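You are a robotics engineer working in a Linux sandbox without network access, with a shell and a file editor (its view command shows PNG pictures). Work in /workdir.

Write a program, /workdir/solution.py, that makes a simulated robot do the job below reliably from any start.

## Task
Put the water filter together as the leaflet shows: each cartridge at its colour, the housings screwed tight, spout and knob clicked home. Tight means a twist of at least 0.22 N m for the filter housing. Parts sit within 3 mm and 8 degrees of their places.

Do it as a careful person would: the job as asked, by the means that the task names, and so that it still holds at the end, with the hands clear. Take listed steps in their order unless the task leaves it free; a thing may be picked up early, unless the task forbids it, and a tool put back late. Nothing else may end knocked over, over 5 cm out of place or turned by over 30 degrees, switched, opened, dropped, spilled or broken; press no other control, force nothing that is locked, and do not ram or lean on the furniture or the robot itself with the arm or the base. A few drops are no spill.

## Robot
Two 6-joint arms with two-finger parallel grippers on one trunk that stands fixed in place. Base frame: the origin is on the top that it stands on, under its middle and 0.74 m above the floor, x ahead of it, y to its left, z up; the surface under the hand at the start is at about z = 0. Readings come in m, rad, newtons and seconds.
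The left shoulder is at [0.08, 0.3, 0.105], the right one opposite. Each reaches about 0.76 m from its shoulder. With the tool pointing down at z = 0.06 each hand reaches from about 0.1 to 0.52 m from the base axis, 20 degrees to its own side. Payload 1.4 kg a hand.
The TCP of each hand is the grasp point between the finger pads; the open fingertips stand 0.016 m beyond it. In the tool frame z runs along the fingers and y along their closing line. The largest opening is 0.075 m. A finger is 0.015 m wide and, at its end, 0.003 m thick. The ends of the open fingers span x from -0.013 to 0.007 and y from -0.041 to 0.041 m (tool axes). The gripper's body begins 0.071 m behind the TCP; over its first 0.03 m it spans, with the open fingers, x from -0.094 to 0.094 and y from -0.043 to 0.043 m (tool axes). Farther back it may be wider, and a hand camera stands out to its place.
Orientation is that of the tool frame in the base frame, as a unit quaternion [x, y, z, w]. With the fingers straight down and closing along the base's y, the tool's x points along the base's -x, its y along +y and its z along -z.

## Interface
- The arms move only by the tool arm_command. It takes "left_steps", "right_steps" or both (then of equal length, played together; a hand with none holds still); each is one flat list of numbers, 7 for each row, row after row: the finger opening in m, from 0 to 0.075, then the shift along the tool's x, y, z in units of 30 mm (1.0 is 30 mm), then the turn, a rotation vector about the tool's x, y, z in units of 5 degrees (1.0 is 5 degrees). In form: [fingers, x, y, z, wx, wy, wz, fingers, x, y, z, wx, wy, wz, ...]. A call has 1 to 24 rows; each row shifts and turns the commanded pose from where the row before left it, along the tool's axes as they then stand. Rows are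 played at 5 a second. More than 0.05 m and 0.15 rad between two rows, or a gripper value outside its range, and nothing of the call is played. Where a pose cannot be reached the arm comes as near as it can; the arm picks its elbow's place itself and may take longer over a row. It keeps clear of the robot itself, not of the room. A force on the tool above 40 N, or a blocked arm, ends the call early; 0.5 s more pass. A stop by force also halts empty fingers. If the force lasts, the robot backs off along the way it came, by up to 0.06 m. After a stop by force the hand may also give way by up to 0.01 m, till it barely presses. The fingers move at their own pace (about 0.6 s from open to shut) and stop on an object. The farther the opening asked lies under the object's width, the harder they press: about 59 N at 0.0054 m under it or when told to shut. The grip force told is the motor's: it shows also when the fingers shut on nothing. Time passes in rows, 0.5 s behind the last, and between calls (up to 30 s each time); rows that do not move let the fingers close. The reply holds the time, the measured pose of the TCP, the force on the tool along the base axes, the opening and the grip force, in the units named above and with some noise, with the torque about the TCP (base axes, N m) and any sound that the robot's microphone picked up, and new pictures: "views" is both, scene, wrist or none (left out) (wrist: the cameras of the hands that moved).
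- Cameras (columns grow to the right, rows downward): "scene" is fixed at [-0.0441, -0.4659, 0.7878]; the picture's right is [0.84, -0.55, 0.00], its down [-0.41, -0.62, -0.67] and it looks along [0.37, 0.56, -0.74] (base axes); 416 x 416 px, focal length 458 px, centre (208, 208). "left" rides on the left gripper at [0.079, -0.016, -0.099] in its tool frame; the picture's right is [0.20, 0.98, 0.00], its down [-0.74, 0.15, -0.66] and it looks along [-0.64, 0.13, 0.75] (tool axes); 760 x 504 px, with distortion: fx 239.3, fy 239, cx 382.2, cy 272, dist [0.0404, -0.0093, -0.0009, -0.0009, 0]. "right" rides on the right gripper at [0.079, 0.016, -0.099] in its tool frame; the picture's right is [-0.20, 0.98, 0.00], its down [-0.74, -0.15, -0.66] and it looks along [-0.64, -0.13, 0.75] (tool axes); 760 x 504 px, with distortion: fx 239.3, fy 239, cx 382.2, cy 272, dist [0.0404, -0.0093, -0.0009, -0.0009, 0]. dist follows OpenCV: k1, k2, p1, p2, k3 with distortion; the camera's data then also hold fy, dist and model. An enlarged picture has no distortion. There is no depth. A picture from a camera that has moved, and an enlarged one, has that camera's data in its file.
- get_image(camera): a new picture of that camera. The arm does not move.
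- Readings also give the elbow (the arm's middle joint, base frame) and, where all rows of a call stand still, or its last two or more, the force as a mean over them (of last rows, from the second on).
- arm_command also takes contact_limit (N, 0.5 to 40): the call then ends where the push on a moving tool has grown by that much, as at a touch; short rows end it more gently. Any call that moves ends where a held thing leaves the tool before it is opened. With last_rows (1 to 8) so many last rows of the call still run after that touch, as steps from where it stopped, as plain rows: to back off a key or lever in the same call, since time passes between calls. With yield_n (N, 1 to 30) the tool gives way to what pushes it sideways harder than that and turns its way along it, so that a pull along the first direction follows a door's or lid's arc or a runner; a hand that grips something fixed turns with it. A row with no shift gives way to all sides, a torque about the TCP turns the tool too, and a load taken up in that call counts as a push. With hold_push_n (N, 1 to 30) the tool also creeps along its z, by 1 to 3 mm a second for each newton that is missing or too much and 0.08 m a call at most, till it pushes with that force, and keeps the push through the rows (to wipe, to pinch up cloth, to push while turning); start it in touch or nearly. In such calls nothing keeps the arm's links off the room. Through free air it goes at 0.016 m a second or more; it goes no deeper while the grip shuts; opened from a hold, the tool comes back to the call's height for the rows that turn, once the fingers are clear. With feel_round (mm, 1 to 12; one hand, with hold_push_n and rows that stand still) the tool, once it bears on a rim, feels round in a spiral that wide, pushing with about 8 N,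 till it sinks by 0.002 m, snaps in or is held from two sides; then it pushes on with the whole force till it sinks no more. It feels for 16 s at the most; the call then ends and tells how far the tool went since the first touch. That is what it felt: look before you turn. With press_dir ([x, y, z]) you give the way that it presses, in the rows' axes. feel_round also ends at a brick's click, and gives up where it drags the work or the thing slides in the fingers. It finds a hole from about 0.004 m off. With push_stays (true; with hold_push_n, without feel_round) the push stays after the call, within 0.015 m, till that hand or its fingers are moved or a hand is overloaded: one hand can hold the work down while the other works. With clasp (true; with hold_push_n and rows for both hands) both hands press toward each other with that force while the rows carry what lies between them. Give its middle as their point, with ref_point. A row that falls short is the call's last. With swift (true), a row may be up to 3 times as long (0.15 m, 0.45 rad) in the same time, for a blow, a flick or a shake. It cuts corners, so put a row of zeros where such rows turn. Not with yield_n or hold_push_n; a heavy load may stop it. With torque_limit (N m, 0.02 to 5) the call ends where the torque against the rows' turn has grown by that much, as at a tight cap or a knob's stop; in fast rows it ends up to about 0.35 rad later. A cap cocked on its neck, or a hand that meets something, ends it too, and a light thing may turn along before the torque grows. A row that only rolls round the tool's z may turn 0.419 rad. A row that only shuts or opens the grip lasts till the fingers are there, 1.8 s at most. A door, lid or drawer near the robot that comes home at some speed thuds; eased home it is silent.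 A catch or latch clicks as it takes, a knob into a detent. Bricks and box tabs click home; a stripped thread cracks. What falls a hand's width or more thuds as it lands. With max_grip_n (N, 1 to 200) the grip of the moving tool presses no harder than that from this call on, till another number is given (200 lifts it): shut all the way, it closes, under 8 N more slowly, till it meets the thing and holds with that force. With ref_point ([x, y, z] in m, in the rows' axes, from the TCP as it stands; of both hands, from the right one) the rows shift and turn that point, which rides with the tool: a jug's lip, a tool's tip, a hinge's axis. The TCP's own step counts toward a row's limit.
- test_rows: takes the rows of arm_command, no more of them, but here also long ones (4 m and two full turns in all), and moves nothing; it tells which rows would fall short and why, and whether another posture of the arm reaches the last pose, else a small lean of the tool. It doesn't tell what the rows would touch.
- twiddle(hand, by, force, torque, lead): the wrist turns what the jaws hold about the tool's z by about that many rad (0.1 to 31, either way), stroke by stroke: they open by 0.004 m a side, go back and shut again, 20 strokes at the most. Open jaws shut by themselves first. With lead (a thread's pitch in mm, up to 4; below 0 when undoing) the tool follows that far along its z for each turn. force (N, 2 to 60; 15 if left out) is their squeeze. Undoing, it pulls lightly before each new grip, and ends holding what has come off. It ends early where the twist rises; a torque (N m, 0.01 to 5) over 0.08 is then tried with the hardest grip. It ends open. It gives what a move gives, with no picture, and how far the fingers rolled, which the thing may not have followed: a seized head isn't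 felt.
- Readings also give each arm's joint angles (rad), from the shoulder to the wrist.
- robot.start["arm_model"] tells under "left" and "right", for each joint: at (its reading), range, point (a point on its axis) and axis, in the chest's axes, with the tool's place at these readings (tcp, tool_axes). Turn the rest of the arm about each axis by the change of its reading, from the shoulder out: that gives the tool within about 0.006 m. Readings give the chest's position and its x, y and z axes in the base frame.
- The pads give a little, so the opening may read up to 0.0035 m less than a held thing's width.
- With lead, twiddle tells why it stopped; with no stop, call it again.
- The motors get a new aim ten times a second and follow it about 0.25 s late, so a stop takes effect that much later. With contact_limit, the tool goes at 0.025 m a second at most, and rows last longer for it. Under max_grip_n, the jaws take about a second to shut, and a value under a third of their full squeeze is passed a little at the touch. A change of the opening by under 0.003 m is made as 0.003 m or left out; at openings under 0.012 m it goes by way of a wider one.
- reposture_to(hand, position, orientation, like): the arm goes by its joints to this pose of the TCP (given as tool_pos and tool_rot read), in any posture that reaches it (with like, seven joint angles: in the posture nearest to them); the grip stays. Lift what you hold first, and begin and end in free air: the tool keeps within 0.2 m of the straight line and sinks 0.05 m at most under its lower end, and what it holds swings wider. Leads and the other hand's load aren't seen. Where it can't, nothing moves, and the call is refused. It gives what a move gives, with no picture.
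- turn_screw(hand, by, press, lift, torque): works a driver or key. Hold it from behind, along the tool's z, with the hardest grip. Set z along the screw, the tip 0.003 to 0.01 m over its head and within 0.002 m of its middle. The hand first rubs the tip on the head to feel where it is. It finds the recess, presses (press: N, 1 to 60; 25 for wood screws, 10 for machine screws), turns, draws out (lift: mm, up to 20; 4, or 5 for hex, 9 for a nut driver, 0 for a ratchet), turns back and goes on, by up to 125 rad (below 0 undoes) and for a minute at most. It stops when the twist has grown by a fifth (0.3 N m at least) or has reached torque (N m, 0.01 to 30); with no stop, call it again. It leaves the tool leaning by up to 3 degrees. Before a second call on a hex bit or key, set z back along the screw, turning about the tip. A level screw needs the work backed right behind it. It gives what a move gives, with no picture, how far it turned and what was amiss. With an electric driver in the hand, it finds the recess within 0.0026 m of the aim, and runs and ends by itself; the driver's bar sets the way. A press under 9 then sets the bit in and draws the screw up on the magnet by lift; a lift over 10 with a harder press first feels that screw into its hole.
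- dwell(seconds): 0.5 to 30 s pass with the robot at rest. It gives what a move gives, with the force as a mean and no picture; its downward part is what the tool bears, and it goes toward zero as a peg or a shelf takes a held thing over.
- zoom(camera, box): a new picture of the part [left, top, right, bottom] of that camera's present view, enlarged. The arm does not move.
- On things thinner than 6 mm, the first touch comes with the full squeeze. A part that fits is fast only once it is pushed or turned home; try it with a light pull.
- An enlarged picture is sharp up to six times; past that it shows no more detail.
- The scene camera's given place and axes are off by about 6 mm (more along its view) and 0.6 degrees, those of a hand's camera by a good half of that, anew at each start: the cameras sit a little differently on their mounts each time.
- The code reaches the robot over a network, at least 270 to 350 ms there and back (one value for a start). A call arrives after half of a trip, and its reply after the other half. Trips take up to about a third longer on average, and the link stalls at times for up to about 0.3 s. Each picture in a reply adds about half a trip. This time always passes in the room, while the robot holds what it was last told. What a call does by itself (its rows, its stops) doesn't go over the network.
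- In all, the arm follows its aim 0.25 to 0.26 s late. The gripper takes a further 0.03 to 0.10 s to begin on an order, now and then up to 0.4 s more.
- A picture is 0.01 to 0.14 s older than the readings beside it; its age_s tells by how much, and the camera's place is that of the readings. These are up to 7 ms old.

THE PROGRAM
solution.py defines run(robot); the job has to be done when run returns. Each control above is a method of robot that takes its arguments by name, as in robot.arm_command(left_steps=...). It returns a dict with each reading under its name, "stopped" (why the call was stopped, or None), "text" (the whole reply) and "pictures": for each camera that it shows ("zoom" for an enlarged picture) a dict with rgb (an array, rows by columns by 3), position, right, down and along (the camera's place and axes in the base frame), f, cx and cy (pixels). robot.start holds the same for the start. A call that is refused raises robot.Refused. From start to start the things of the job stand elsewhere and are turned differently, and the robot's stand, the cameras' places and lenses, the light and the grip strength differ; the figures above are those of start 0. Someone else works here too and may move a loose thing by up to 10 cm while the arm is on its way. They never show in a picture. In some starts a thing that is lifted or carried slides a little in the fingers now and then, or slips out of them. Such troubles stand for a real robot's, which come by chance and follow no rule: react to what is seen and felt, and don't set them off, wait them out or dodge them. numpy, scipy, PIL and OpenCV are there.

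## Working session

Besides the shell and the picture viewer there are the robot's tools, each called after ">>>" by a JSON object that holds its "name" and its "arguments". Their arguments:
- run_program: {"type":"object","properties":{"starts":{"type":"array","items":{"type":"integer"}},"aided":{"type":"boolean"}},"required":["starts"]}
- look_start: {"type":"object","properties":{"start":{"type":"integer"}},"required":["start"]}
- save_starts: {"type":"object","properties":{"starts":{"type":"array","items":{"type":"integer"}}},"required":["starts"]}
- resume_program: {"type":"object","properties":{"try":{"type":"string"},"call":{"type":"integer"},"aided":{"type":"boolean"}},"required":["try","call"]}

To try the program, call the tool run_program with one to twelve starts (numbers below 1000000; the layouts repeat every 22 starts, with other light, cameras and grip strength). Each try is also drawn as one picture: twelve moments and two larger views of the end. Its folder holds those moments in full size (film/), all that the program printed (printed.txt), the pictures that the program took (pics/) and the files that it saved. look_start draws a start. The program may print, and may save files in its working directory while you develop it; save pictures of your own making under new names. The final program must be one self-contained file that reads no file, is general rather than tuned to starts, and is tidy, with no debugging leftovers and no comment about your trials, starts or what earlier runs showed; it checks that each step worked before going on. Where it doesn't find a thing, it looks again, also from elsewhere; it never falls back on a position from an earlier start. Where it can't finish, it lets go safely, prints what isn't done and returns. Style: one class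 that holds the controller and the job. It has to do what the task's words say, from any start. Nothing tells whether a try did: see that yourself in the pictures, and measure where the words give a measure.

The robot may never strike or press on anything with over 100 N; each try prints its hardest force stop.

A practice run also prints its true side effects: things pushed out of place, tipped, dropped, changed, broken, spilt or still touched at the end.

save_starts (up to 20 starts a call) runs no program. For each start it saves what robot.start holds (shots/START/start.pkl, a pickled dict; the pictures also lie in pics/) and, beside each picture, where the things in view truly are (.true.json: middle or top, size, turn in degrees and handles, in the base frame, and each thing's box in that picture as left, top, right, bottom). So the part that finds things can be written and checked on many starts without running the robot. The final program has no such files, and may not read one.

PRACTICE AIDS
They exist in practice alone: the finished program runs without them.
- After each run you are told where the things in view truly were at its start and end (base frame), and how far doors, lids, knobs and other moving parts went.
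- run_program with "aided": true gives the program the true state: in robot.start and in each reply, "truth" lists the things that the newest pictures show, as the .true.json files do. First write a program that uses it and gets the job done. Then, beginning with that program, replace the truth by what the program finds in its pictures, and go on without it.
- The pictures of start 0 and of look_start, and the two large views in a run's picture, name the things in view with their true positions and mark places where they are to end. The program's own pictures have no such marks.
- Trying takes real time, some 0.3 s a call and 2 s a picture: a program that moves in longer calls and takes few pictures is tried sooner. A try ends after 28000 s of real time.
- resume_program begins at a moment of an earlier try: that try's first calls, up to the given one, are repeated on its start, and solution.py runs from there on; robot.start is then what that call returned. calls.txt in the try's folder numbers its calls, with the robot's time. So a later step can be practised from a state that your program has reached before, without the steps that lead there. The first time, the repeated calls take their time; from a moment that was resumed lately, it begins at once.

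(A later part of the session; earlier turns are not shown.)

```bash
cd /workdir/dev; cat src/72_parts.py src/80_plan.py
```

```text
    # ------------------------------------------------------------ finding the parts

    def lost(self):
        return [part for part in self.parts if part.pose is None]

    def covered(self, part):
        return distance(middle_of(part.kind, part.pose), self.part_solids(part)) < -0.01

    def likes(self, part, views, screens=()):
        """Where the views show the part's colour, but for where other things explain that or screens may hide it."""
        explained = [solid for other in self.parts if part.colour in (other.colour, 'chrome') and other is not part
                     and other.pose is not None for solid in placed(other.pose, other.kind.solids)]
        explained += {'black': RAILS, 'chrome': RAILS + [BASE, LEAFLET]}.get(part.colour, [])
        return [likeness(view, part.colour, explained, list(screens)) for view in views]

    def hiding(self, part):
        """What may hide this part. A housing's clear wall and a seal's hole hide nothing worth the name."""
        return [BASE] + FITTINGS[:6:2] * (part.kind is SEAL) \
            + [solid for other in self.parts if other.pose is not None and other is not part and other.kind is not SEAL
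               and not (part.kind is HOUSING and norm(other.pose[:2, 3] - part.pose[:2, 3]) < 0.01)
               for solid in placed(other.pose, other.kind.solids)]

    def edges_seen(self, part, pose, views):
        """The part's edges in each view. From as near as a held part is seen, shading outweighs its colour."""
        solids, held = self.hiding(part), any(arm.held is part for arm in self.arms)
        edges = [moved(pose, part_edges(part, apply(inverse(pose), view.pose[None, :3, 3])[0])) for view in views]
        for rows in edges if held else ():
            rows[:, 9:] = ANY
        return [(view, rows[in_sight(view, rows[:, :3], solids)]) for view, rows in zip(views, edges)]

    def measure(self, part, views, pivot, spread, tries=0):
        """Fits the part to the views; its pose may be off by about the spread along and about the pivot's axes."""
        kind, axes, spread = part.kind, pivot[:3, :3], np.array(spread)
        root = np.block([[axes, np.cross(axes.T, part.pose[:3, 3] - pivot[:3, 3]).T], [0 * axes, axes]]) * spread
        starts = [part.pose, *nudged(part.pose, self.random.normal(size=(tries, 6)) @ root.T)]
        by_colour = kind is not SPOUT or middle_of(kind, part.pose)[2] < 0.03      # chrome stands out only on the board
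        if by_colour:
            likes = self.likes(part, views)
            starts.append(best_near(kind, part.pose, pivot, spread, views, likes, self.random))
        fits = [fit_pose(start, part.pose, root @ root.T, lambda pose, _: self.edges_seen(part, pose, views),
                         (8, 5, 3, 2, 2)[tries == 0:]) for start in starts]
        fit = max(fits, key=lambda fit: fit.support)
        fit.score, fit.telling = len(views) * (2 * fit.share - 0.6), len(views) * 0.6
        if by_colour:
            fit.score, fit.telling = np.ravel(match(kind, fit.pose[None], views, likes, self.hiding(part)))
        fit.sound = fit.good >= 10 and fit.share > 0.35 and fit.score >= (1.25 - 2 * fit.share) * fit.telling
        return fit

    def best_heading(self, part, place, views):
        """The spout standing at this place, turned so that it explains the most edges."""
        poses = frame(place, turn(Z, WAYS) @ turn(Y, 0.06))
        traces = [[trace(view, edges, 2) for view, edges in self.edges_seen(part, pose, views) if len(edges)] for pose in poses]
        return poses[np.argmax([sum(np.sum(found & (abs(off) < 1.5)) for off, _, found in t) for t in traces])]

    def guesses(self, part, views):
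        """The most likely poses of a lost part: the best standing one, the best lying one and the best on a seat."""
        kind, solids = part.kind, [BASE] + self.part_solids(part)
        likes = self.likes(part, views, solids)
        poses = likely_poses(kind, views, likes)
        poses = poses[distance(middle_of(kind, poses), solids) > 0.4 * min(kind.radius, kind.length)]
        seats = np.array([step.seat if kind is HOUSING else step.home for step in self.steps if step.kind is kind])
        groups = [poses[poses[:, 2, 2] > 0.5], poses[poses[:, 2, 2] < 0.5]] + [seats] * (kind is not SPOUT)
        groups += [np.vstack(seats[:, None] @ ASKEW)] * (kind is SEAL)
        best = [group[np.argmax(match(kind, group, views, likes)[0])] for group in groups if len(group)]
        return best + [self.best_heading(part, place, views) for place in (HOLDER, seats[0, :3, 3]) if kind is SPOUT]

    def locate_lost(self, views):
        """Seeks the lost parts in these views."""
        for part in self.lost():
            kind, fits = part.kind, []
            spread = [min(kind.radius / 5, 0.003 + kind.length / 40)] * 3 + [0.12] * 3
            for part.pose in self.guesses(part, views):
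                outline, solids = apply(part.pose, kind.skin[:, :3]), self.hiding(part)
                seeing = [view for view in views if in_sight(view, outline, solids).any()] or views[-1:]
                fit = self.measure(part, seeing, frame(middle_of(kind, part.pose)), spread)
                resting = at_rest(kind, fit.pose)
                fit.worth = fit.score * (0.5 + fit.share) * (1 if resting is None else 1.2)
                fit.pose = fit.pose if resting is None else resting
                fits.append(fit)
            best = max(fits, key=lambda fit: fit.worth)
            part.last_place = middle_of(kind, best.pose) if best.sound and best.score > 0.4 else part.last_place
            part.pose = best.pose if best.sound and best.score > 1.1 else None
            part.vote = float(kind is KNOB and best.pose[2, 2] > 0.9)
            if part.pose is not None:
                self.tell_ends(part, views)

    def tell_ends(self, part, views):
        """Turns the part's frame so that its open end is the lower one, as far as the views tell."""
        if part.kind is HOUSING or part.kind is KNOB:
            part.vote += sum(end_vote(part, view, self.hiding(part)) for view in views)
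            if part.vote < 0:
                part.pose, part.vote = flipped(part.kind, part.pose), -part.vote
        else:
            part.vote = math.inf

    def lose(self, part):
        part.last_place, part.pose = middle_of(part.kind, part.pose) * [1, 1, 0] + 0.03 * Z, None
        for step in self.steps:
            step.part = None if step.part is part else step.part

    def look_at(self, target, earlier, liking=lambda directions: 0):
        """A clear view of the target from a free hand, from another direction than the earlier views."""
        solids = [s for s in self.part_solids() + self.robot_feet() + [BASE] if distance(target, [s]) > 0.005]
        known, choices = [unit(view.pose[:3, 3] - target) for view in earlier], []
        for arm in self.arms:
            other, (q, cameras) = self.other(arm), self.vantages(arm, target, 0.18, 0.4)
            directions = unit(cameras[:, :3, 3] - target)
            news = np.min([norm(directions - direction) for direction in known] + [np.full(len(q), 0.7)], 0)
            trouble = 0.15 * (effort(q, arm.q) + effort(other.q, self.rest(other))) + 9 * (arm.held is not None)
            merits = news + liking(directions) + 0.5 * directions[:, 2] - hidden(target, cameras[:, :3, 3], solids) - trouble
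            choices += [(merit, arm, goal) for merit, goal in zip(merits, q)]
        if not choices:
            return self.look_scene()
        _, arm, goal = max(choices, key=lambda choice: choice[0])
        self.park(self.other(arm))
        self.travel(arm, goal)
        return self.look(arm)

    def search(self, wanted):
        """Looks for lost parts where they were last or seem to be and, for the wanted kind, ever farther from there."""
        views, targets = [self.look_scene()], [ORIGIN]
        self.check_places(views[0])
        solids = [BASE] + self.part_solids()
        spots = table_spots(0.04) + 0.012 * Z
        spots = spots[distance(spots, self.robot_feet() + solids) > 0.01]
        last = [part.last_place for part in self.lost() if part.kind is wanted and part.last_place is not None] + [ORIGIN]
        seen = np.zeros(len(spots))
        while self.lost() and len(views) < 24:
            hints = [part.last_place for part in self.lost()
                     if part.last_place is not None and np.sum(norm(targets - part.last_place) < 0.06) < 3]
            if not hints and (seen.min() >= 2 or all(part.kind is not wanted for part in self.lost())):
                break
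            targets.append(hints[0] if hints else spots[np.argmin(seen + 4 * norm(spots - last[0]) + 9 * (seen >= 2))])
            views.append(self.look_at(targets[-1], views))
            seen += in_sight(views[-1], spots, solids) * (norm(spots - views[-1].pose[:3, 3]) < 0.55)
            seen += norm(spots - targets[-1]) < 0.07
            self.locate_lost(views)
        for part in self.lost():
            part.last_place = None

    def make_sure_of_ends(self, part):
        views = []
        while part.vote < 0.9 and len(views) < 3:
            middle, axis = middle_of(part.kind, part.pose), part.pose[:3, 2]
            views.append(self.look_at(middle, views, lambda directions: -4 * abs(abs(directions @ axis) - 0.78)))
            self.confirm(part, views[-1])
            self.tell_ends(part, views[-1:])

    def check_places(self, view):
        """Counts as lost the tall parts that the view fails to show at their places. Tells whether all are there."""
        about = grid(*[(0, -0.007, 0.007)] * 3)
        missing = []
        for part in self.parts:
            if part.kind in (CARTRIDGE, HOUSING) and part.pose is not None and not part.fast and not self.covered(part):
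                score, telling = match(part.kind, shifted(part.pose, about), [view], self.likes(part, [view]), self.hiding(part))
                missing += [part] * bool(np.all((telling > 0.4) & (score < -0.4 * telling)))
        for part in missing:
            self.lose(part)
        return not missing

    def confirm(self, part, *views):
        """Measures a resting part anew."""
        if not self.check_places(views[-1]):
            raise RuntimeError('something has been moved')
        if part.kind is SPOUT and part.pose[2, 2] > 0.9:
            turning = 0.02 if len(views) == 1 else 0.15
            fit = self.measure(part, views, frame(part.pose[:3, 3]), [0.001, 0.001, 0.002, 0.03, 0.03, turning], 16)
        else:
            turning = 0.1 if abs(part.pose[2, 2]) < 0.7 else 0.001
            lean = 0.05 if at_rest(part.kind, part.pose) is None else 0.015
            fit = self.measure(part, views, frame(middle_of(part.kind, part.pose)), [0.005, 0.005, 0.0025, lean, lean, turning])
        if not fit.sound:
            self.lose(part)
            raise RuntimeError(f'the {part.kind.name} is not where it was')
        part.pose = fit.pose

    # ------------------------------------------------------------ planning a carry

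    def handling(self, arm, part, pose, grips):
        """How well the arm can take or leave the part at this pose with each grip: from 0 to 1."""
        kind, tools = part.kind, pose @ grips
        poses = np.stack([shifted(tools, share * lift_off(kind, pose) * Z) for share in (0, 0.35, 1)]
                         + [backed(tools, by) for by in (0.018, BACK_OFF)], -3)
        return self.merit(arm, part, poses, kind.width + 0.016)

    def merit(self, arm, part, poses, opening):
        """How well the tool gets through each row of poses, by room to move, clearance and ease of the wrist.

        Postures like those in which the present step has had a setback count less.
        """
        needs_must = arm.held is part or part.awkward > 0
        q, room = readings_for(arm, poses)
        room = np.minimum(room, 1.7 + needs_must - abs(q[..., 0])).min(-1)
        merit, able = np.zeros(room.shape), room > (0.02 if needs_must else 0.05)
        if able.any():
            solids = self.obstacles(arm, part, self.rest(self.other(arm)))
            gap = self.clearance(arm, q[able], solids, hand_balls(arm.side, opening)).min(-1)
            gap += 0.0035 * (part.kind is SEAL)             # so thin that the fingertips may touch what it lies on
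            strain = np.mean(q[able][..., 4] ** 2 + 0.3 * q[able][..., 5] ** 2, -1)
            fair = (0.4 + 0.6 * np.minimum(room[able] / 0.2, 1)) * (0.5 + 0.5 * np.minimum(gap / 0.01, 1))
            for failed in arm.failed_at:
                fair *= np.clip(effort(q[able], failed).min(-1) / 0.6, 0.15, 1)
            makeshift = np.interp(gap, (-0.005, 0.0012), (0, 0.005)) * needs_must
            merit[able] = np.where(gap > 0.0012, 1, makeshift) * fair / (1 + 0.15 * strain)
        return merit

    def free_spots(self, kind, reach, count):
        """Level spots with this much room round them: some that both arms reach well, some for each arm."""
        spots = grid(np.arange(-0.24, 0.22, 0.012), np.arange(-0.45, 0.45, 0.012), [0])
        floors = floor_under(spots[:, None] + (reach + 0.006) * spokes(8))
        spots[:, 2] = floors[:, 0]
        room = distance(spots + 0.012 * Z, [BASE, LEAFLET] + FITTINGS + self.robot_feet() + self.part_solids()) - reach
        usable = (np.ptp(floors, axis=1) == 0) & (room > 0.02)
        spots, room = spots[usable], np.minimum(room[usable], 0.06)
        awkward = [abs(norm(spots - arm.foot[:3, 3]) - 0.3) for arm in self.arms]
        chosen = []
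        for cost in [np.max(awkward, 0)] * (2 * count) + awkward * count:
            crowded = sum(norm(spots - spot) < 0.05 for spot in chosen)
            chosen += [spots[np.argmin(crowded + 0.4 * cost - room + 0.03 * norm(spots))]] if len(spots) else []
        return chosen

    def places(self, part, seat, grips, thoroughness):
        """Where the part can be left: its seat, then spots to stand it on, then to lay it on.

        Each has its merits for both arms and all grips, and the value of the best way on to the seat.
        The spout cannot stand; it may go into its socket pointing aside.
        """
        kind, poses = part.kind, [seat]
        if thoroughness > 0 and kind is SPOUT:
            poses += [seat @ frame(ORIGIN, turn(Z, side * angle)) for angle in (0.5, 1, 1.5) for side in (1, -1)]
        elif thoroughness > 0:
            poses += [frame(spot) for spot in self.free_spots(kind, kind.radius, 2)]
        if thoroughness > 1 and kind is not SPOUT and kind is not SEAL:
            poses += [posed(kind, spot + kind.radius * Z, turn(Z, k * math.pi / 2) @ turn(Y, math.pi / 2))
                      for spot in self.free_spots(kind, kind.length / 2, 1) for k in range(4)]
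        final = np.array([near(pose, seat, 1e-6) for pose in poses])
        merits = np.array([[self.handling(arm, part, pose, grips).max(-1) for arm in self.arms] for pose in poses])
        merits[final] *= seating_quality(kind, grips[:, 0])
        carries = np.max(merits[:, None] * merits[None], (2, 3))
        values = final * np.exp(-norm(np.array(poses)[:, :3, 0] - seat[:3, 0]))
        for _ in range(3):
            values = np.where(final, values, 0.7 * np.max(carries * values, 1))
        return [Record(pose=pose, final=f, merits=m, value=v) for pose, f, m, v in zip(poses, final, merits, values)]

    def plan(self, part, seat):
        """The arm and the grip to take the part with, and the places to choose from then. None if there is no way."""
        kind, grips, resting = part.kind, grips_on(part), at_rest(part.kind, part.pose)
        part.pose = part.pose if resting is None else resting
        axis = part.pose[:3, 2]
        if kind is not SPOUT and abs(axis[2]) < 0.95:
            level = unit(np.cross(Z, axis))
            part.pose = frame(part.pose[:3, 3], np.c_[np.cross(level, axis), level, axis])
        ends = [part.pose] + [flipped(kind, part.pose)] * (kind is CARTRIDGE or kind is SEAL)
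        takes = np.array([[self.handling(arm, part, pose, grips) for arm in self.arms] for pose in ends])
        lever = norm(np.cross(grips[:, 0, :3, 3] - kind.length / 2 * Z, part.pose[2, :3]))
        takes *= 1 - 3 * lever[:, None] * (kind is not SEAL)
        for thoroughness, enough in enumerate((0.3, 0.04, 0.004 * (part.awkward < 2)) if takes.any() else ()):
            places = self.places(part, seat, grips, thoroughness)
            values = takes * np.max([place.merits * place.value for place in places], 0)[..., None]
            if values.max() > enough:
                end, arm, grip, way = np.unravel_index(values.argmax(), values.shape)
                part.pose = ends[end]
                return self.arms[arm], grips[grip, way], places
        return None

    def choose_place(self, arm, places):
        """The best of these places for the part as it is held now, turned as suits the arm; or None."""
        kind, best, most = arm.held.kind, None, 0
        turns = frame(ORIGIN, turn(Z, WAYS[:1] if kind is SPOUT else WAYS))
        for place in places:
            values = self.handling(arm, arm.held, place.pose, turns @ inverse(arm.in_hand)) * (place.value + 1e-6)
            values *= seating_quality(kind, inverse(arm.in_hand)) if place.final else 1
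            if values.max() > most:
                best, most = Record(pose=place.pose @ turns[values.argmax()], final=place.final), values.max()
        return best
```

```bash
cd /workdir/dev; cat src/90_job.py
```

```text
    # ------------------------------------------------------------ handling

    def slip_round(self, arm, part, tool, back):
        """Advances the open fingers to this pose from so far behind it."""
        arm.way_out = backed(tool, back)
        self.settle(arm, arm.way_out, 0.004)
        self.straight(arm, backed(tool, 0.022))
        self.straight(arm, tool, 0.005, touching=True)
        off = (inverse(tool) @ tool_pose(arm))[:3, 3]
        if off[2] < -0.006 or norm(off) > 0.009:
            raise RuntimeError(f'the fingers met something on their way to the {part.kind.name}')

    def grasp(self, arm, part, grip):
        """Grips the part after a close look at it. Tells whether it still lay as planned."""
        kind, planned = part.kind, part.pose @ grip
        self.park(self.other(arm))
        arm.opening = kind.width + 0.016
        self.travel(arm, readings_for(arm, backed(planned))[0])
        self.confirm(part, self.look(arm))
        if norm(step_between(planned, part.pose @ grip) * ([1] * 3 + [0.06] * 3)) > 0.008:
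            return False
        self.slip_round(arm, part, part.pose @ grip, BACK_OFF)
        self.settle(arm, part.pose @ grip)
        if abs(self.grip(arm, 0, kind.squeeze, 6) - kind.width) > 0.003:
            raise RuntimeError(f'the fingers missed the {kind.name}')
        tool = tool_pose(arm)
        arm.held, arm.in_hand = part, inverse(tool) @ part.pose
        arm.in_hand[1, 3] -= (arm.in_hand @ grip)[1, 3]
        arm.way_out = shifted(tool, lift_off(kind, part.pose) * Z)
        return True

    def inspect(self, arm):
        """Measures how the part sits between the fingers: as before, slid down, or slid and turned in any way."""
        view, part, fits = self.look(arm), arm.held, []
        part.pose, across = view.tool @ arm.in_hand, view.tool[:3, 1]
        up = unit(Z - across * across[2])
        pivot = frame(view.tool[:3, 3], np.c_[np.cross(across, up), across, up])
        for aside, down, turned, tries, rarity in ((0.001, 0.001, 0.03, 0, 0), (0.001, 0.007, 0.04, 8, 8),
                                                   (0.006, 0.006, 0.18, 16, 14), (0.012, 0.012, 0.4, 60, 24)):
            if rarity < 20 or max(fit.share for fit in fits) < 0.6:
                aside, down = np.maximum((aside, down), 0.004 * (part.kind is KNOB))     # so small that it is hard to range
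                rolled = turned * (part.kind is SEAL and rarity > 20)
                spread = [aside, 0.0007, down, 0.02 + rolled, turned, 0.02 + turned * (part.kind is SPOUT)]
                fits.append(self.measure(part, [view], pivot, spread, tries))
                fits[-1].support -= rarity
        best = max(fits, key=lambda fit: fit.support)
        if best.share < 0.53:
            raise RuntimeError(f'cannot make out how the {part.kind.name} sits in the fingers')
        arm.in_hand = inverse(view.tool) @ best.pose
        self.follow_hand(arm)

    def withdraw(self, arm):
        way_out, arm.way_out = arm.way_out, None
        if way_out is not None:
            self.straight(arm, way_out, 0.006)

    def let_go(self, arm):
        part, arm.held = arm.held, None
        self.grip(arm, arm.width + (0.009 if part.kind is SEAL else 0.016))
        arm.slack = np.array([-FRICTION, FRICTION])
        arm.way_out = backed(tool_pose(arm))
        self.withdraw(arm)

    def lower(self, arm, pose, height):
        """Brings the held part to this height over the pose."""
        goal = shifted(pose, height * Z) @ inverse(arm.in_hand)
        self.straight(arm, goal, 0.006, touching=True)
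        if arm.held.pose[2, 3] > pose[2, 3] + height + 0.007:
            raise RuntimeError(f'the {arm.held.kind.name} met something on its way down')
        self.settle(arm, goal, point=arm.in_hand[:3, 3])

    def press(self, arm, pose, force):
        """Pushes the held part straight down onto the pose, by aiming each joint past it as its softness asks."""
        tool = shifted(pose, (arm.held.pose[2, 3] - pose[2, 3] - 0.001) * Z) @ inverse(arm.in_hand)
        frames = true_links(arm)[:6]
        axes = (frames[:, :3, :3] @ JOINT_AXES[:, :, None])[..., 0]
        wind = dot(np.cross(axes, middle_of(arm.held.kind, pose) - frames[:, :3, 3]), -force * Z) / STIFFNESS
        return self.aim_at(arm, readings_for(arm, tool)[0] + wind + FRICTION * np.tanh(wind / FRICTION))

    def aim_at(self, arm, aim):
        rows = np.linspace(arm.aim, aim, int(effort(aim, arm.aim) / 0.025) + 2)
        return self.send(arm, np.vstack([rows[1:], aim]))

    def touch_down(self, arm, pose):
        """Lets the held part down till it bears lightly. Gives its height over the pose."""
        self.straight(arm, shifted(pose, 0.002 * Z) @ inverse(arm.in_hand), 0.004, touching=True)
        self.press(arm, pose, 2.5)
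        return arm.held.pose[2, 3] - pose[2, 3]

    def set_down(self, arm, pose):
        self.lower(arm, pose, 0.008)
        self.touch_down(arm, pose)
        self.aim_at(arm, arm.q)
        part = arm.held
        self.let_go(arm)
        part.pose = pose

    def put_aside(self, arm):
        """Lays the held part on a free spot, however it sits in the fingers, to be found and taken anew."""
        part, balls = arm.held, self.carried_balls(arm)
        tools = frame(ORIGIN, turn(Z, WAYS) @ tool_axes(0, np.radians([-30, 0, 30, 60]))[:, None]).reshape(-1, 4, 4)
        middles = middle_of(part.kind, tools @ arm.in_hand)
        falls = middles[:, 2] - np.min(apply(tools, balls[:, :3])[..., 2] - balls[:, 3], -1) + 0.002
        spots = np.reshape(self.free_spots(part.kind, norm(part.kind.skin[:, :3]).max() / 2 + 0.01, 1), (-1, 1, 3))
        tools = shifted(tools, spots + falls[:, None] * Z - middles)
        poses = np.stack([tools, shifted(tools, 0.04 * Z), backed(tools)], -3)
        merits = self.merit(arm, part, poses, arm.width + 0.016) / falls ** 2
        if not merits.any():
            raise RuntimeError(f'no room to lay the {part.kind.name} down')
        low, high, _ = poses.reshape(-1, 3, 4, 4)[merits.argmax()]
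        self.travel(arm, readings_for(arm, high)[0])
        self.straight(arm, low, 0.004, touching=True)
        self.let_go(arm)
        self.lose(part)

    def find_seat(self, arm, seat):
        """Feels round for the seat till the held part sinks onto it.

        The knob needs a push for that. It is too small to be ranged well by eye, so where it bears on the
        stem's top, the height at which it does so tells how far along the line of sight it truly is.
        """
        part, height = arm.held, None
        for offset in np.vstack([ORIGIN, ORIGIN, 0.0018 * spokes(5), -0.0032 * spokes(7)]):
            aside, first = shifted(seat, offset), height is None
            if not first:
                self.lower(arm, aside, max(part.pose[2, 3] - seat[2, 3] + 0.003, part.kind.stops[-1]))
            height = self.touch_down(arm, aside)
            if part.kind is KNOB:
                self.press(arm, aside, 7)
            if part.pose[2, 3] < seat[2, 3] + (0.0055 if part.kind is KNOB else 0.008):
                return
            if part.kind is KNOB and first:
                sight = arm.in_hand[:3, 3] - arm.mount[:3, 3]
                rise = STEM_TOP + 0.0007 - seat[2, 3] - height
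                arm.in_hand = shifted(arm.in_hand, sight * rise / (tool_pose(arm)[2, :3] @ sight))
                self.follow_hand(arm)
        raise RuntimeError(f'the {part.kind.name} does not go onto its seat')

    def click_home(self, arm, seat):
        """Pushes ever harder till the held part clicks, and once more for good measure."""
        part = arm.held
        for force in (12, 16, 19, 22, 25, 28, 31, 34):
            part.fast = self.clicked
            if not self.press(arm, seat, force) or part.fast or part.pose[2, 3] < seat[2, 3] - 0.012:
                break
        part.fast = self.clicked

    def insert(self, arm, seat):
        """Sets the held part on its seat; a seal is dropped over its neck."""
        part, kind = arm.held, arm.held.kind
        self.clicked = False
        for height in kind.stops:
            if height != kind.stops[0]:
                self.inspect(arm)
            self.lower(arm, seat, height)
        if kind is SEAL:
            self.let_go(arm)
            part.pose = frame((*seat[:2, 3], BASE_TOP + 0.008), seat[:3, :3])
            return
        self.find_seat(arm, seat)
        if kind is KNOB:
            self.click_home(arm, seat)
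        self.aim_at(arm, arm.q)
        self.let_go(arm)
        part.turned, part.fast = 0, self.clicked and kind in (KNOB, SPOUT)
        self.check_seat(part, seat, self.look(arm))

    def point_spout(self, part, home):
        """Turns the spout in its socket toward where it has to point. Once it does, pushes it home."""
        views = []
        for _ in range(2):
            views.append(self.look_at(apply(part.pose, SPOUT_LINE)[12], views))
        self.confirm(part, *views)
        part.awkward, grips = 0, grips_on(part)[:, 0]
        wrong = step_between(home, part.pose)[5]
        goals = home @ frame(ORIGIN, turn(Z, wrong * np.array([0, 0.3, 0.6])))
        tools = np.stack(np.broadcast_arrays(part.pose @ grips, goals[:, None] @ grips), -3)
        tools = np.concatenate([tools, backed(tools, 0.018), backed(tools)], -3)
        merits = np.array([self.merit(arm, part, tools, 0.024) for arm in self.arms])
        merits *= seating_quality(SPOUT, grips) * np.array([1, 0.1, 0.05])[:, None]
        if not merits.any():
            raise RuntimeError('no room to turn the spout')
        side, goal, grip = np.unravel_index(merits.argmax(), merits.shape)
        arm, self.clicked = self.arms[side], False
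        if self.grasp(arm, part, grips[grip]):
            self.lower(arm, goals[goal], part.pose[2, 3] - home[2, 3])
            if goal == 0:
                self.click_home(arm, home)
                self.aim_at(arm, arm.q)
            self.let_go(arm)
            self.check_seat(part, shifted(goals[goal], 0 if part.fast else SNAP * Z), self.look(arm))

    def bring_over(self, arm, pose):
        """Carries the held part over the pose, high enough to allow for a slide. Tells whether it can go down there."""
        part = arm.held
        overs = shifted(pose, (lift_off(part.kind, pose) + np.array([[0.025], [0.012], [0]])) * Z)
        q, room = readings_for(arm, overs @ inverse(arm.in_hand))
        highest = np.argmax(np.minimum(room, 0.08))
        self.travel(arm, q[highest])
        self.inspect(arm)
        arm.way_out = overs[-1] @ inverse(arm.in_hand)
        if near(part.pose, overs[highest], 0.02, 0.2) and self.handling(arm, part, pose, inverse(arm.in_hand)[None]):
            return True
        arm.way_out = None
        return False

    def deliver(self, arm, places):
        """Carries the held part to its seat or, failing that, to where it can be taken in a better grip."""
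        self.withdraw(arm)
        self.inspect(arm)
        for _ in range(4):
            place = self.choose_place(arm, places)
            if place is not None and self.bring_over(arm, place.pose):
                return (self.insert if place.final else self.set_down)(arm, place.pose)
        raise RuntimeError(f'there is no place for the {arm.held.kind.name}')

    def check_seat(self, part, expected, *views):
        """Measures how a part sits on the base. If that is not as expected, it looks again from elsewhere."""
        lean, views, found = 0.05 if part.kind is SPOUT else 0.015, list(views), None
        for count in range(3):
            part.pose = expected
            if count == len(views):
                views.append(self.look_at(middle_of(part.kind, expected), views))
            fit = self.measure(part, views[-1:], expected, [0.0007, 0.0007, 0.004, lean, lean, 0.1], 4)
            found = fit.pose if fit.sound else found
            if fit.sound and near(fit.pose, expected, 0.002, 0.2):
                break
        if found is not None:
            part.pose = found
        elif not part.fast:
            self.lose(part)

    def tamp(self, part, home):
        """Presses a seal down its neck with a fingertip on each side. If it hangs aside, they only centre it."""
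        aside, lean = norm(part.pose[:2, 3] - home[:2, 3]) > 0.0035, part.pose[:3, 2] * [1, 1, 0]
        opening = 0.074 if aside else 0.049
        axes = turn(Z, WAYS) @ tool_axes(0, np.radians([0, 10, 20]))[:, None]
        tools = (home @ frame(0.002 * Z, axes) @ frame((-0.0015, 0, -0.016))).reshape(-1, 4, 4)
        poses = np.stack([shifted(tools, height * Z) for height in (0, 0.02, 0.05)], 1)
        merits = np.array([self.merit(arm, part, poses, opening) / (3 + effort(readings_for(arm, tools)[0], arm.q))
                           for arm in self.arms])
        merits *= (tools[:, :3, 1] @ unit(lean)) ** 6 if norm(lean) > 0.15 else self.random.uniform(0.8, 1, len(tools))
        if not merits.any():
            raise RuntimeError('no room to press the seal down')
        side, best = np.unravel_index(merits.argmax(), merits.shape)
        arm, (low, close, high) = self.arms[side], poses[best]
        self.park(self.other(arm))
        arm.opening = opening
        self.travel(arm, readings_for(arm, high)[0])
        self.look(arm)
        arm.way_out = high
        self.straight(arm, close)
        self.settle(arm, close)
        self.straight(arm, low, 0.004, touching=True)
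        if aside:
            self.grip(arm, 0.053, 12, 6)
            self.grip(arm, 0.064)
        self.withdraw(arm)
        self.check_seal(part, home, [self.look(arm)])

    def check_seal(self, part, home, views):
        """Measures a seal as lying flat round its neck and as hanging on its rim, and believes the better fit."""
        scores = match(SEAL, home @ ASKEW, views, self.likes(part, views), self.hiding(part))[0]
        fits = []
        for part.pose, aside, up in ((home, 0.0007, 0.004), (home @ ASKEW[scores.argmax()], 0.002, 0.002)):
            fits.append(self.measure(part, views, part.pose, [aside, aside, up, 0.05, 0.05, 0.1], 4))
        best = max(fits, key=lambda fit: fit.support + 40 * (2 * fit.score - fit.telling))
        part.fast = best.share > 0.7 and best is fits[0] and best.pose[2, 3] < home[2, 3] + 0.002
        part.pose = home if part.fast else best.pose
        if best.share < 0.6:
            self.lose(part)

    # ------------------------------------------------------------ screwing

    def best_stroke(self, part, seat):
        """An arm and the tool's poses, in the seat's frame, along the longest good clockwise stroke."""
        axes = turn(Z, -WAYS) @ tool_axes(0, np.radians([12, 18, 25, 35, 45]))[:, None]
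        grips = frame(0.099 * Z, axes) @ frame(0.004 * X)
        tools, best, most = seat @ grips, None, 0
        for arm in self.arms:
            merits = self.merit(arm, part, np.stack([tools, backed(tools, 0.012)], -3), 0.068)
            free = self.merit(arm, part, np.stack([backed(tools, 0.022), backed(tools, 0.035)], -3), 0.068) > 0
            for tilt, start, count in grid(range(len(grips)), range(24), range(3, 10)):
                ways = (start + np.arange(count)) % 24
                value = merits[tilt, ways].min() * (count - 1) / (1 + 0.15 * tilt) * free[tilt, ways].any()
                if value > most:
                    best, most = (arm, grips[tilt, ways], np.flatnonzero(free[tilt, ways])), value
        if best is None:
            raise RuntimeError('no room to turn the housing')
        return best

    def sweep(self, arm, tools, touching):
        """Swings the tool from the first of these poses through the others.

        Gives the twist that it then meets, or that of a tight housing if it was stopped.
        """
        q = readings_for(arm, tools)[0]
        arrived = self.play(arm, readings_for(arm, tools[1:], np.sign(np.diff(q, axis=0)))[0], touching)
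        return max(self.reply[f'{arm.name}_ft_torque'][2], -math.inf if arrived else 1.5 * TIGHT)

    def grip_housing(self, arm, tool, squeeze):
        self.settle(arm, tool, 0.001)
        if abs(self.grip(arm, 0, squeeze, 4) - HOUSING.width) > 0.003:
            raise RuntimeError('the fingers missed the housing')

    def stroke(self, arm, tools, squeeze, rise):
        """Grips the housing, turns it along these poses, lets go and comes back. Gives the twist that it took."""
        self.grip_housing(arm, tools[0], squeeze)
        twist = self.sweep(arm, subdivided(shifted(tools, np.linspace(ORIGIN, rise * Z, len(tools))), 2), True)
        self.grip(arm, 0.067)
        self.sweep(arm, subdivided(tools[::-1], 2), False)
        return twist

    def tighten(self, arm, tools, idle):
        """Turns the housing on bit by bit in a firm grip. Tells whether the twist rose well past that of a tight one."""
        self.grip_housing(arm, tools[0], 32)
        tools, tight = subdivided(tools, 12), False
        for count in range(2, len(tools) + 1):
            if tight := self.sweep(arm, tools[count - 2:count], True) > idle + 2 * TIGHT:
                break
        self.aim_at(arm, arm.q)
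        self.grip(arm, 0.067)
        self.sweep(arm, tools[count - 1::-1], False)
        return tight

    def screw_down(self, arm, part, tools):
        """Turns the housing till it is tight. The light grip is a clutch: it slips before the loose base can turn."""
        twists = []
        while part.turned < 4.6 and not part.fast:
            idle = min(np.median(twists or [0.08]), 0.2)
            twists.append(self.stroke(arm, tools, 11, -0.0015))
            part.turned += (len(tools) - 1) / len(WAYS)
            part.fast = twists[-1] > idle + 0.13 and self.tighten(arm, tools[:4], idle)

    def unscrew(self, arm, part, tools):
        self.sweep(arm, subdivided(tools, 2), False)
        for _ in range(math.ceil((min(part.turned, 3) + 0.5) * len(WAYS) / (len(tools) - 1))):
            self.stroke(arm, tools[::-1], 32 if part.fast else 15, 0.0015)
            part.fast = False
        part.turned = None
        self.sweep(arm, subdivided(tools[::-1], 2), False)

    def turn_housing(self, part, step, work):
        """Brings an open hand round the housing's cap, does the work there and takes the hand out again."""
        arm, grips, entries = self.best_stroke(part, step.seat)
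        tools, entry = step.seat @ grips, entries[0]
        self.park(self.other(arm))
        arm.opening = 0.068
        self.travel(arm, readings_for(arm, backed(tools[entry], 0.035))[0])
        self.look(arm)
        self.slip_round(arm, part, tools[entry], 0.035)
        if entry:
            self.sweep(arm, subdivided(tools[entry::-1], 2), False)
        arm.way_out = shifted(tools[0], 0.012 * Z)
        work(arm, part, tools)
        if entry:
            self.sweep(arm, subdivided(tools[:entry + 1], 2), False)
        arm.way_out = backed(tools[entry], 0.035)
        self.withdraw(arm)
        self.check_seat(part, step.home if part.fast else step.seat, self.look(arm))

    # ------------------------------------------------------------ the steps

    def advance(self, step):
        """Takes the next action toward this step."""
        if step.tries == 1:
            for arm in self.arms:
                arm.failed_at = []
        self.search(step.kind)
        if step is not self.next_step():
            return
        loose = [part for part in self.parts if part.kind is step.kind and part.colour == step.colour
                 and part.pose is not None and not any(part is other.part for other in self.steps)]
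        loose.sort(key=lambda part: norm(part.pose[:3, 3] - step.seat[:3, 3]))
        if loose and self.finish_step(step, loose[0]):
            return
        for awkward, part in product(range(3), sorted(loose, key=lambda part: part.attempts // 3)):
            part.awkward = awkward
            if not awkward:
                self.make_sure_of_ends(part)
            if plan := self.plan(part, step.seat):
                part.attempts += 1
                arm, grip, places = plan
                if self.grasp(arm, part, grip):
                    self.deliver(arm, places)
                return
        for part in loose:
            self.lose(part)
        step.tries += 4
        raise RuntimeError(f'no {step.kind.name} can be ' + ('taken' if loose else 'found'))

    def finish_step(self, step, part):
        """Fastens a part that is on its seat, and counts the step as done once the part is home."""
        kind, home = step.kind, near(part.pose, step.home, 0.003)
        if part.fast and (home or kind is not HOUSING) or kind is CARTRIDGE and home:
            step.part = part
        elif kind is SEAL and near(part.pose, step.home, 0.016, 1):
            self.tamp(part, step.home)
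        elif kind is HOUSING and part.turned is not None and near(part.pose, step.home, THREAD + 0.004, 0.1):
            self.turn_housing(part, step, self.unscrew if part.fast or part.turned > 4.5 else self.screw_down)
        elif kind is SPOUT and near(part.pose, step.home, 0.012, 0.2):
            self.point_spout(part, step.home)
        else:
            return False
        return True

    def recover(self, step):
        """After a setback: backs the hands out, puts aside what they hold and sees to the bare cartridges."""
        for arm in self.arms:
            if arm.held is None and arm.opening == 0:
                self.grip(arm, arm.width + 0.016)
            self.withdraw(arm)
            if part := arm.held:
                part.vote = 0 if part.kind is HOUSING else part.vote
                places = self.places(part, step.seat, grips_on(part), 2)[part.kind is not SPOUT:]
                if not self.attempt(self.deliver, arm, places) and arm.held is not None:
                    self.withdraw(arm)
                    self.put_aside(arm)
        for done in self.steps:
            if done.kind is CARTRIDGE and done.part is not None and not self.covered(done.part):
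                self.check_seat(done.part, done.home)
                if done.part is not None and not near(done.part.pose, done.home, 0.003):
                    done.part = None

    def next_step(self):
        return next((step for step in self.steps if step.part is None), None)

    def attempt(self, action, *arguments):
        try:
            action(*arguments)
            return True
        except (RuntimeError, self.robot.Refused) as setback:
            print(f'Setback: {setback}.')
            if self.last_goal is not None:
                arm, q = self.last_goal
                arm.failed_at.append(q)
            self.last_goal = None
            return False

    def leave(self, arm):
        """Lowers whatever the hand still holds till it bears, lets it go and takes the hand away."""
        while arm.held is not None:
            tool = tool_pose(arm)
            self.attempt(self.straight, arm, shifted(tool, -0.015 * Z), 0.004, True)
            if arm.held is not None and tool_pose(arm)[2, 3] > tool[2, 3] - 0.008:
                self.let_go(arm)
        self.park(arm)

    def run(self):
        if self.attempt(self.open_up) and any(self.attempt(self.prepare) for _ in range(3)):
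            well = True
            while (step := self.next_step()) and step.tries < 24:
                step.tries += 1
                well = self.attempt(self.advance if well else self.recover, step)
            if step is not None:
                self.attempt(self.recover, step)
        for arm in self.arms:
            self.attempt(self.leave, arm)
        undone = [f'{step.colour} {step.kind.name}' for step in self.steps if step.part is None]
        print('Not fitted: ' + ', '.join(undone) + '.' if undone else 'The filter is put together.')


def run(robot):
    FilterAssembly(robot).run()
```

```bash
cd /workdir/dev; cat dbg.txt; cat sb.sh pl.sh
```

```text
# ================================================================ development harness
import pickle, time, os, functools
RESUME = None
DROPS = {}
import builtins, sys


def print(*a, **k):
    if os.getcwd().endswith('/dev'):
        return builtins.print(*a, **k)
    with open('trace.txt', 'a') as h:
        builtins.print(*a, file=h)
    if str(a[0]).startswith(('Not fitted', 'The filter is')):
        builtins.print(*a)


np.set_printoptions(precision=3, suppress=True, linewidth=170)
KINDS = {k.name: k for k in (SEAL, CARTRIDGE, HOUSING, KNOB, SPOUT)}
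TRUE_NAMES = {'seal': 'seal', 'cartridge': 'cartridge', 'housing': 'filter housing', 'knob': 'knob', 'spout': 'filter spout'}


def mm(v):
    return (np.asarray(v) * 1000).round(1)


class Logged:
    drop = None

    def __init__(s, robot, n=0):
        s._r, s._f, s.start, s.Refused, s.n, s.last, s.truth = robot, open('log.pkl', 'wb'), robot.start, robot.Refused, n, robot.start, []
        s._put('start', {}, robot.start)

    def _put(s, name, k, r):
        r = dict(r)
        r['pictures'] = {c: {**p, 'rgb': cv2.imencode('.png', np.asarray(p['rgb']))[1]} for c, p in r.get('pictures', {}).items()}
        pickle.dump((s.n, name, k, r), s._f)
        s._f.flush()

    def __getattr__(s, name):
        f = getattr(s._r, name)

        def call(**k):
            s.n += 1
            if name == 'arm_command' and s.drop is not None:
                key = [c for c in k if c.endswith('_steps')][0]
                rows = np.array(k[key]).reshape(-1, 7)
                at = int(s.drop[0] * (len(rows) - 1))
                rows[at:at + 3, 0] = s.drop[1]
                k[key], s.drop = np.vstack([rows, np.zeros((5, 7))])[:max(24, len(rows))].ravel().tolist(), None
            try:
                r = f(**k)
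            except s.Refused as e:
                s.n -= 1
                raise
            s._put(name, k, r)
            s.last = r if 'time' in r else s.last
            if r.get('pictures'):
                s.truth = r.get('truth', [])
            odd = [l for l in r['text'].split('\n') if not l.startswith(('left_', 'right_', 'chest', 'time', 'stopped', 'left joints allow', 'right joints allow')) and name != 'get_image']
            if r.get('stopped') or odd:
                print(f'      #{s.n}', r.get('stopped') or '', *odd)
            return r
        return call


def pname(p):
    return f'{p.colour} {p.kind.name}'


def pstr(p):
    return 'lost' if p.pose is None else f'{mm(p.pose[:3, 3])} ax {mm(p.pose[:3, 2]).round()}'


class Traced(FilterAssembly):
    base_true = None
    keep_states = True

    def say(s, *a):
        print(f'#{s.robot.n} {s.robot.last.get("time", 0):.0f}s', *a, flush=True)

    def versus(s, p):
        for t in s.robot.truth:
            if t['name'] == 'water filter base':
                s.base_true = frame(np.array(t['centre']) * [1, 1, 0], turn(Z, math.radians(t['yaw'] + 90)))
        T = [t for t in s.robot.truth if TRUE_NAMES[p.kind.name] in t['name'] and (p.kind is not HOUSING or 'seal' not in t['name'])]
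        s.true = None
        if s.base_true is None or not T or p.pose is None:
            return ''
        mid = middle_of(p.kind, p.pose) + (0.029 * p.pose[:3, 0] + 0.0025 * p.pose[:3, 2] if p.kind is SPOUT else 0)
        P = apply(inverse(s.base_true), np.array([t['centre'] for t in T]))
        i = np.argmin(norm(P - mid))
        s.true = P[i]
        yaw = f'yaw {math.degrees(math.atan2(p.pose[1, 0], p.pose[0, 0])):.1f}/{T[i]["yaw"]} ' * (p.kind is SPOUT)
        return f'{yaw}ERR {mm(mid - P[i])} tilt {math.degrees(math.acos(np.clip(p.pose[2, 2], -1, 1))):.1f}/{T[i].get("tilt", 0)}'

    def save(s):
        if s.keep_states:
            pickle.dump({k: v for k, v in vars(s).items() if k not in ('robot', 'reply')}, open(f'state{s.robot.n}.pkl', 'wb'))

    def load(s, path):
        vars(s).update(pickle.load(open(path, 'rb')), loaded=True)
        for p in s.parts + s.steps:
            p.kind = KINDS[p.kind.name]
        for a in s.arms:
            vars(a).setdefault('told_mounts', [])

    loaded = False

    def open_up(s):
        if not s.loaded:
            super().open_up()

    def prepare(s):
        if s.loaded:
            return
        super().prepare()
        s.say('prepared; station', mm(s.station[:3, 3]), [st.colour for st in s.steps[3:6]])
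        for p in s.parts:
            print('    ', pname(p), pstr(p), 'vote', round(p.vote, 2), s.versus(p))

    def advance(s, step):
        s.save()
        if [st is step for st in s.steps].index(True) > DROPS.get('until', 99):
            s.look_scene()
            raise StopIteration
        s.say('=== step', [st is step for st in s.steps].index(True), pname(step), 'try', step.tries)
        return super().advance(step)

    def recover(s, step):
        s.say('=== recover')
        return super().recover(step)

    def play(s, arm, path, touching=False):
        s.depth = getattr(s, 'depth', 0) + 1
        if s.depth > 1:
            s.say('  RESYNC', arm.name, mm(tool_steps(np.array([arm.q, path[-1]]))[0]), s.reply[arm.name + '_force'])
        try:
            return super().play(arm, path, touching)
        finally:
            s.depth -= 1

    def route(s, arm, goal, *a):
        r = super().route(arm, goal, *a)
        if r is not None and arm.held is not None and DROPS.get(arm.held.kind.name, 0) > 0:
            import random
            if random.random() < DROPS.get('p', 1):
                DROPS[arm.held.kind.name] -= 1
                s.robot.drop = random.uniform(0.15, 0.85), min(arm.width + 0.012, WIDEST)
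                s.say('  TEST DROP', s.robot.drop)
        if r is None:
            print('      no route', a)
        return r

    def watch(s):
        known = vars(s).setdefault('known', [])
        for t in s.robot.truth:
            c = np.array(t['centre'])
            near = min(norm(c - s.robot.last[a.name + '_tool_pos']) for a in s.arms)
            if not any(n == t['name'] and norm(c - k) < 0.005 for n, k in known):
                if s.robot.n > 3 and sum(n == t['name'] for n, k in known) >= (3 if 'housing' in t['name'] else 1) and near > 0.11:
                    s.say('  TRUTH', t['name'], mm(c if s.base_true is None else apply(inverse(s.base_true), c[None])[0]), t.get('tilt'), t['yaw'])
                if near > 0.11 or not any(a.held for a in s.arms):
                    known.append((t['name'], c))

    def look_scene(s):
        v = super().look_scene()
        v.n = s.robot.n
        s.watch()
        return v

    def inspect(s, arm):
        old, s.hush = arm.in_hand, []
        super().inspect(arm)
        F, s.hush = s.hush, None
        k = int(np.argmax([f.support for f in F]))
        print(f'        inspect H{k}', [round(f.support) for f in F], f'share {F[k].share:.2f} of {F[k].good / max(F[k].share, .01):.0f}', pstr(arm.held),
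              'moved', mm(middle_of(arm.held.kind, arm.held.pose) - middle_of(arm.held.kind, tool_pose(arm) @ old)), s.versus(arm.held))

    def look(s, arm):
        v = super().look(arm)
        v.n = s.robot.n
        s.watch()
        s.say('  look', arm.name[0], v.fit.good, round(v.fit.share, 2), '' if v.fit.sound else 'UNS')
        return v

    def measure(s, part, views, *a, **k):
        old = part.pose
        f = super().measure(part, views, *a, **k)
        p = Record(kind=part.kind, pose=f.pose)
        if s.keep_states and not getattr(s, 'hush', None):
            lean = [Record(**{k: x for k, x in vars(v).items() if k not in ('image', 'colours', 'free', 'fit')}, free=cv2.imencode('.png', v.free)[1]) for v in views]
            s.versus(p)
            with open('fits.meta', 'ab') as h:
                pickle.dump(Record(n=s.robot.n, kind=part.kind.name, colour=part.colour, views=lean, old=old, pose=f.pose, args=a, true=s.true,
                                   held=getattr(s, 'hush', None) is not None, hiding=s.hiding(part), sound=f.sound), h)
        if getattr(s, 'hush', None) is not None:
            s.hush.append(f)
            return f
        print(f'        measure {pname(part)} n{len(views)} good {f.good} share {f.share:.2f} score {f.score:.2f}/{f.telling:.2f}', '' if f.sound else 'UNSOUND',
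              pstr(p), 'moved', mm(middle_of(part.kind, f.pose) - middle_of(part.kind, old)), s.versus(p))
        return f

    def lose(s, part):
        s.say('  LOST', pname(part), pstr(part))
        return super().lose(part)

    def grasp(s, arm, part, grip):
        s.say('take', pname(part), pstr(part), arm.name, 'AWKWARD' * part.awkward, f'tilt {math.degrees(math.atan2(-(grip[2, 0]), -grip[2, 2])):.0f} at {mm(grip[:3, 3])}')
        return super().grasp(arm, part, grip)

    def grip(s, arm, opening, *a, **k):
        w = super().grip(arm, opening, *a, **k)
        if opening == 0 and not getattr(s, 'quiet', False):
            s.say('  shut', mm(w), s.reply[arm.name + '_finger_force'])
        return w

    def lower(s, arm, pose, height):
        try:
            return super().lower(arm, pose, height)
        finally:
            s.say('  lower', mm(height), pstr(arm.held) if arm.held else '')

    def press(s, arm, pose, force, *a, **k):
        r = super().press(arm, pose, force, *a, **k)
        s.say('  press', force, pstr(arm.held), s.reply[arm.name + '_force'], 'CLICK' * s.clicked)
        return r

    def find_seat(s, arm, seat):
        if arm.held.kind is KNOB and DROPS.get('knoberr'):
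            import random
            by = random.choice([-1, 1]) * DROPS.pop('knoberr') / 1000
            arm.in_hand = shifted(arm.in_hand, by * unit(arm.in_hand[:3, 3] - arm.mount[:3, 3]))
            s.say('  TEST KNOB ERROR', by)
            s.lower(arm, seat, 0.013 + abs(by) * (by < 0))
        return super().find_seat(arm, seat)

    def put_aside(s, arm):
        s.say('PUT ASIDE', pname(arm.held))
        return super().put_aside(arm)

    def tamp(s, part, home):
        s.say('tamp', pstr(part))
        return super().tamp(part, home)

    def set_down(s, arm, pose):
        s.say('set down at', mm(pose[:3, 3]), pose[:3, 2])
        return super().set_down(arm, pose)

    def best_stroke(s, *a):
        b = super().best_stroke(*a)
        s.say(f'screw {b[0].name} tilt {math.degrees(math.acos(-b[1][0, 2, 2])):.0f} x {15 * len(b[1]) - 15}')
        return b

    def stroke(s, arm, tools, squeeze, *a, **k):
        s.quiet = True
        t = super().stroke(arm, tools, squeeze, *a, **k)
        s.quiet = False
        s.say('  stroke', squeeze, len(tools), 'twist', t)
        return t

    def sweep(s, arm, tools, touching):
        t = super().sweep(arm, tools, touching)
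        if touching and len(tools) == 2:
            print('        twist', t)
        return t


def run(robot):
    job = Traced(Logged(robot, RESUME[1] if RESUME else 0))
    if RESUME:
        job.load(f'/workdir/runs/{RESUME[0]}/state{RESUME[1]}.pkl')
        job.note(robot.start)
    for st in job.steps:
        st.tries = min(st.tries, 2)
    try:
        job.run()
    except StopIteration:
        pass
    job.say('end; cpu', round(time.process_time()))
#!/bin/bash
# summary of odd events in runs
for d in "$@"; do f=/workdir/runs/$d/trace.txt; [ -f $f ] || f=/workdir/runs/$d/printed.txt; echo "== $d"; grep -E "Setback|AWKWARD|TEST DROP|RESYNC|TRUTH|LOST|no route|leant|thud|crack|left the tool|force on|inspect H[123]|Not fitted|put together|Error|out of reach|stopped in" $f | sed -E 's/ +/ /g; s/\[ /[/g' | cut -c1-170 | uniq -c | head -${N:-30}; done
#!/bin/bash
# pl.sh dir from to : compact printed.txt between call numbers
awk -v a=${2:-0} -v b=${3:-99999} '{ if (match($0,/^#[0-9]+/)) n=substr($0,2,RLENGTH-1)+0; if (n>=a && n<=b) print }' $(ls /workdir/runs/$1/trace.txt /workdir/runs/$1/printed.txt 2>/dev/null | tail -1) | sed -E 's/ +/ /g; s/\[ /[/g; s/measure //; s/good //; s/share //; s/score //' | cut -c1-170
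```

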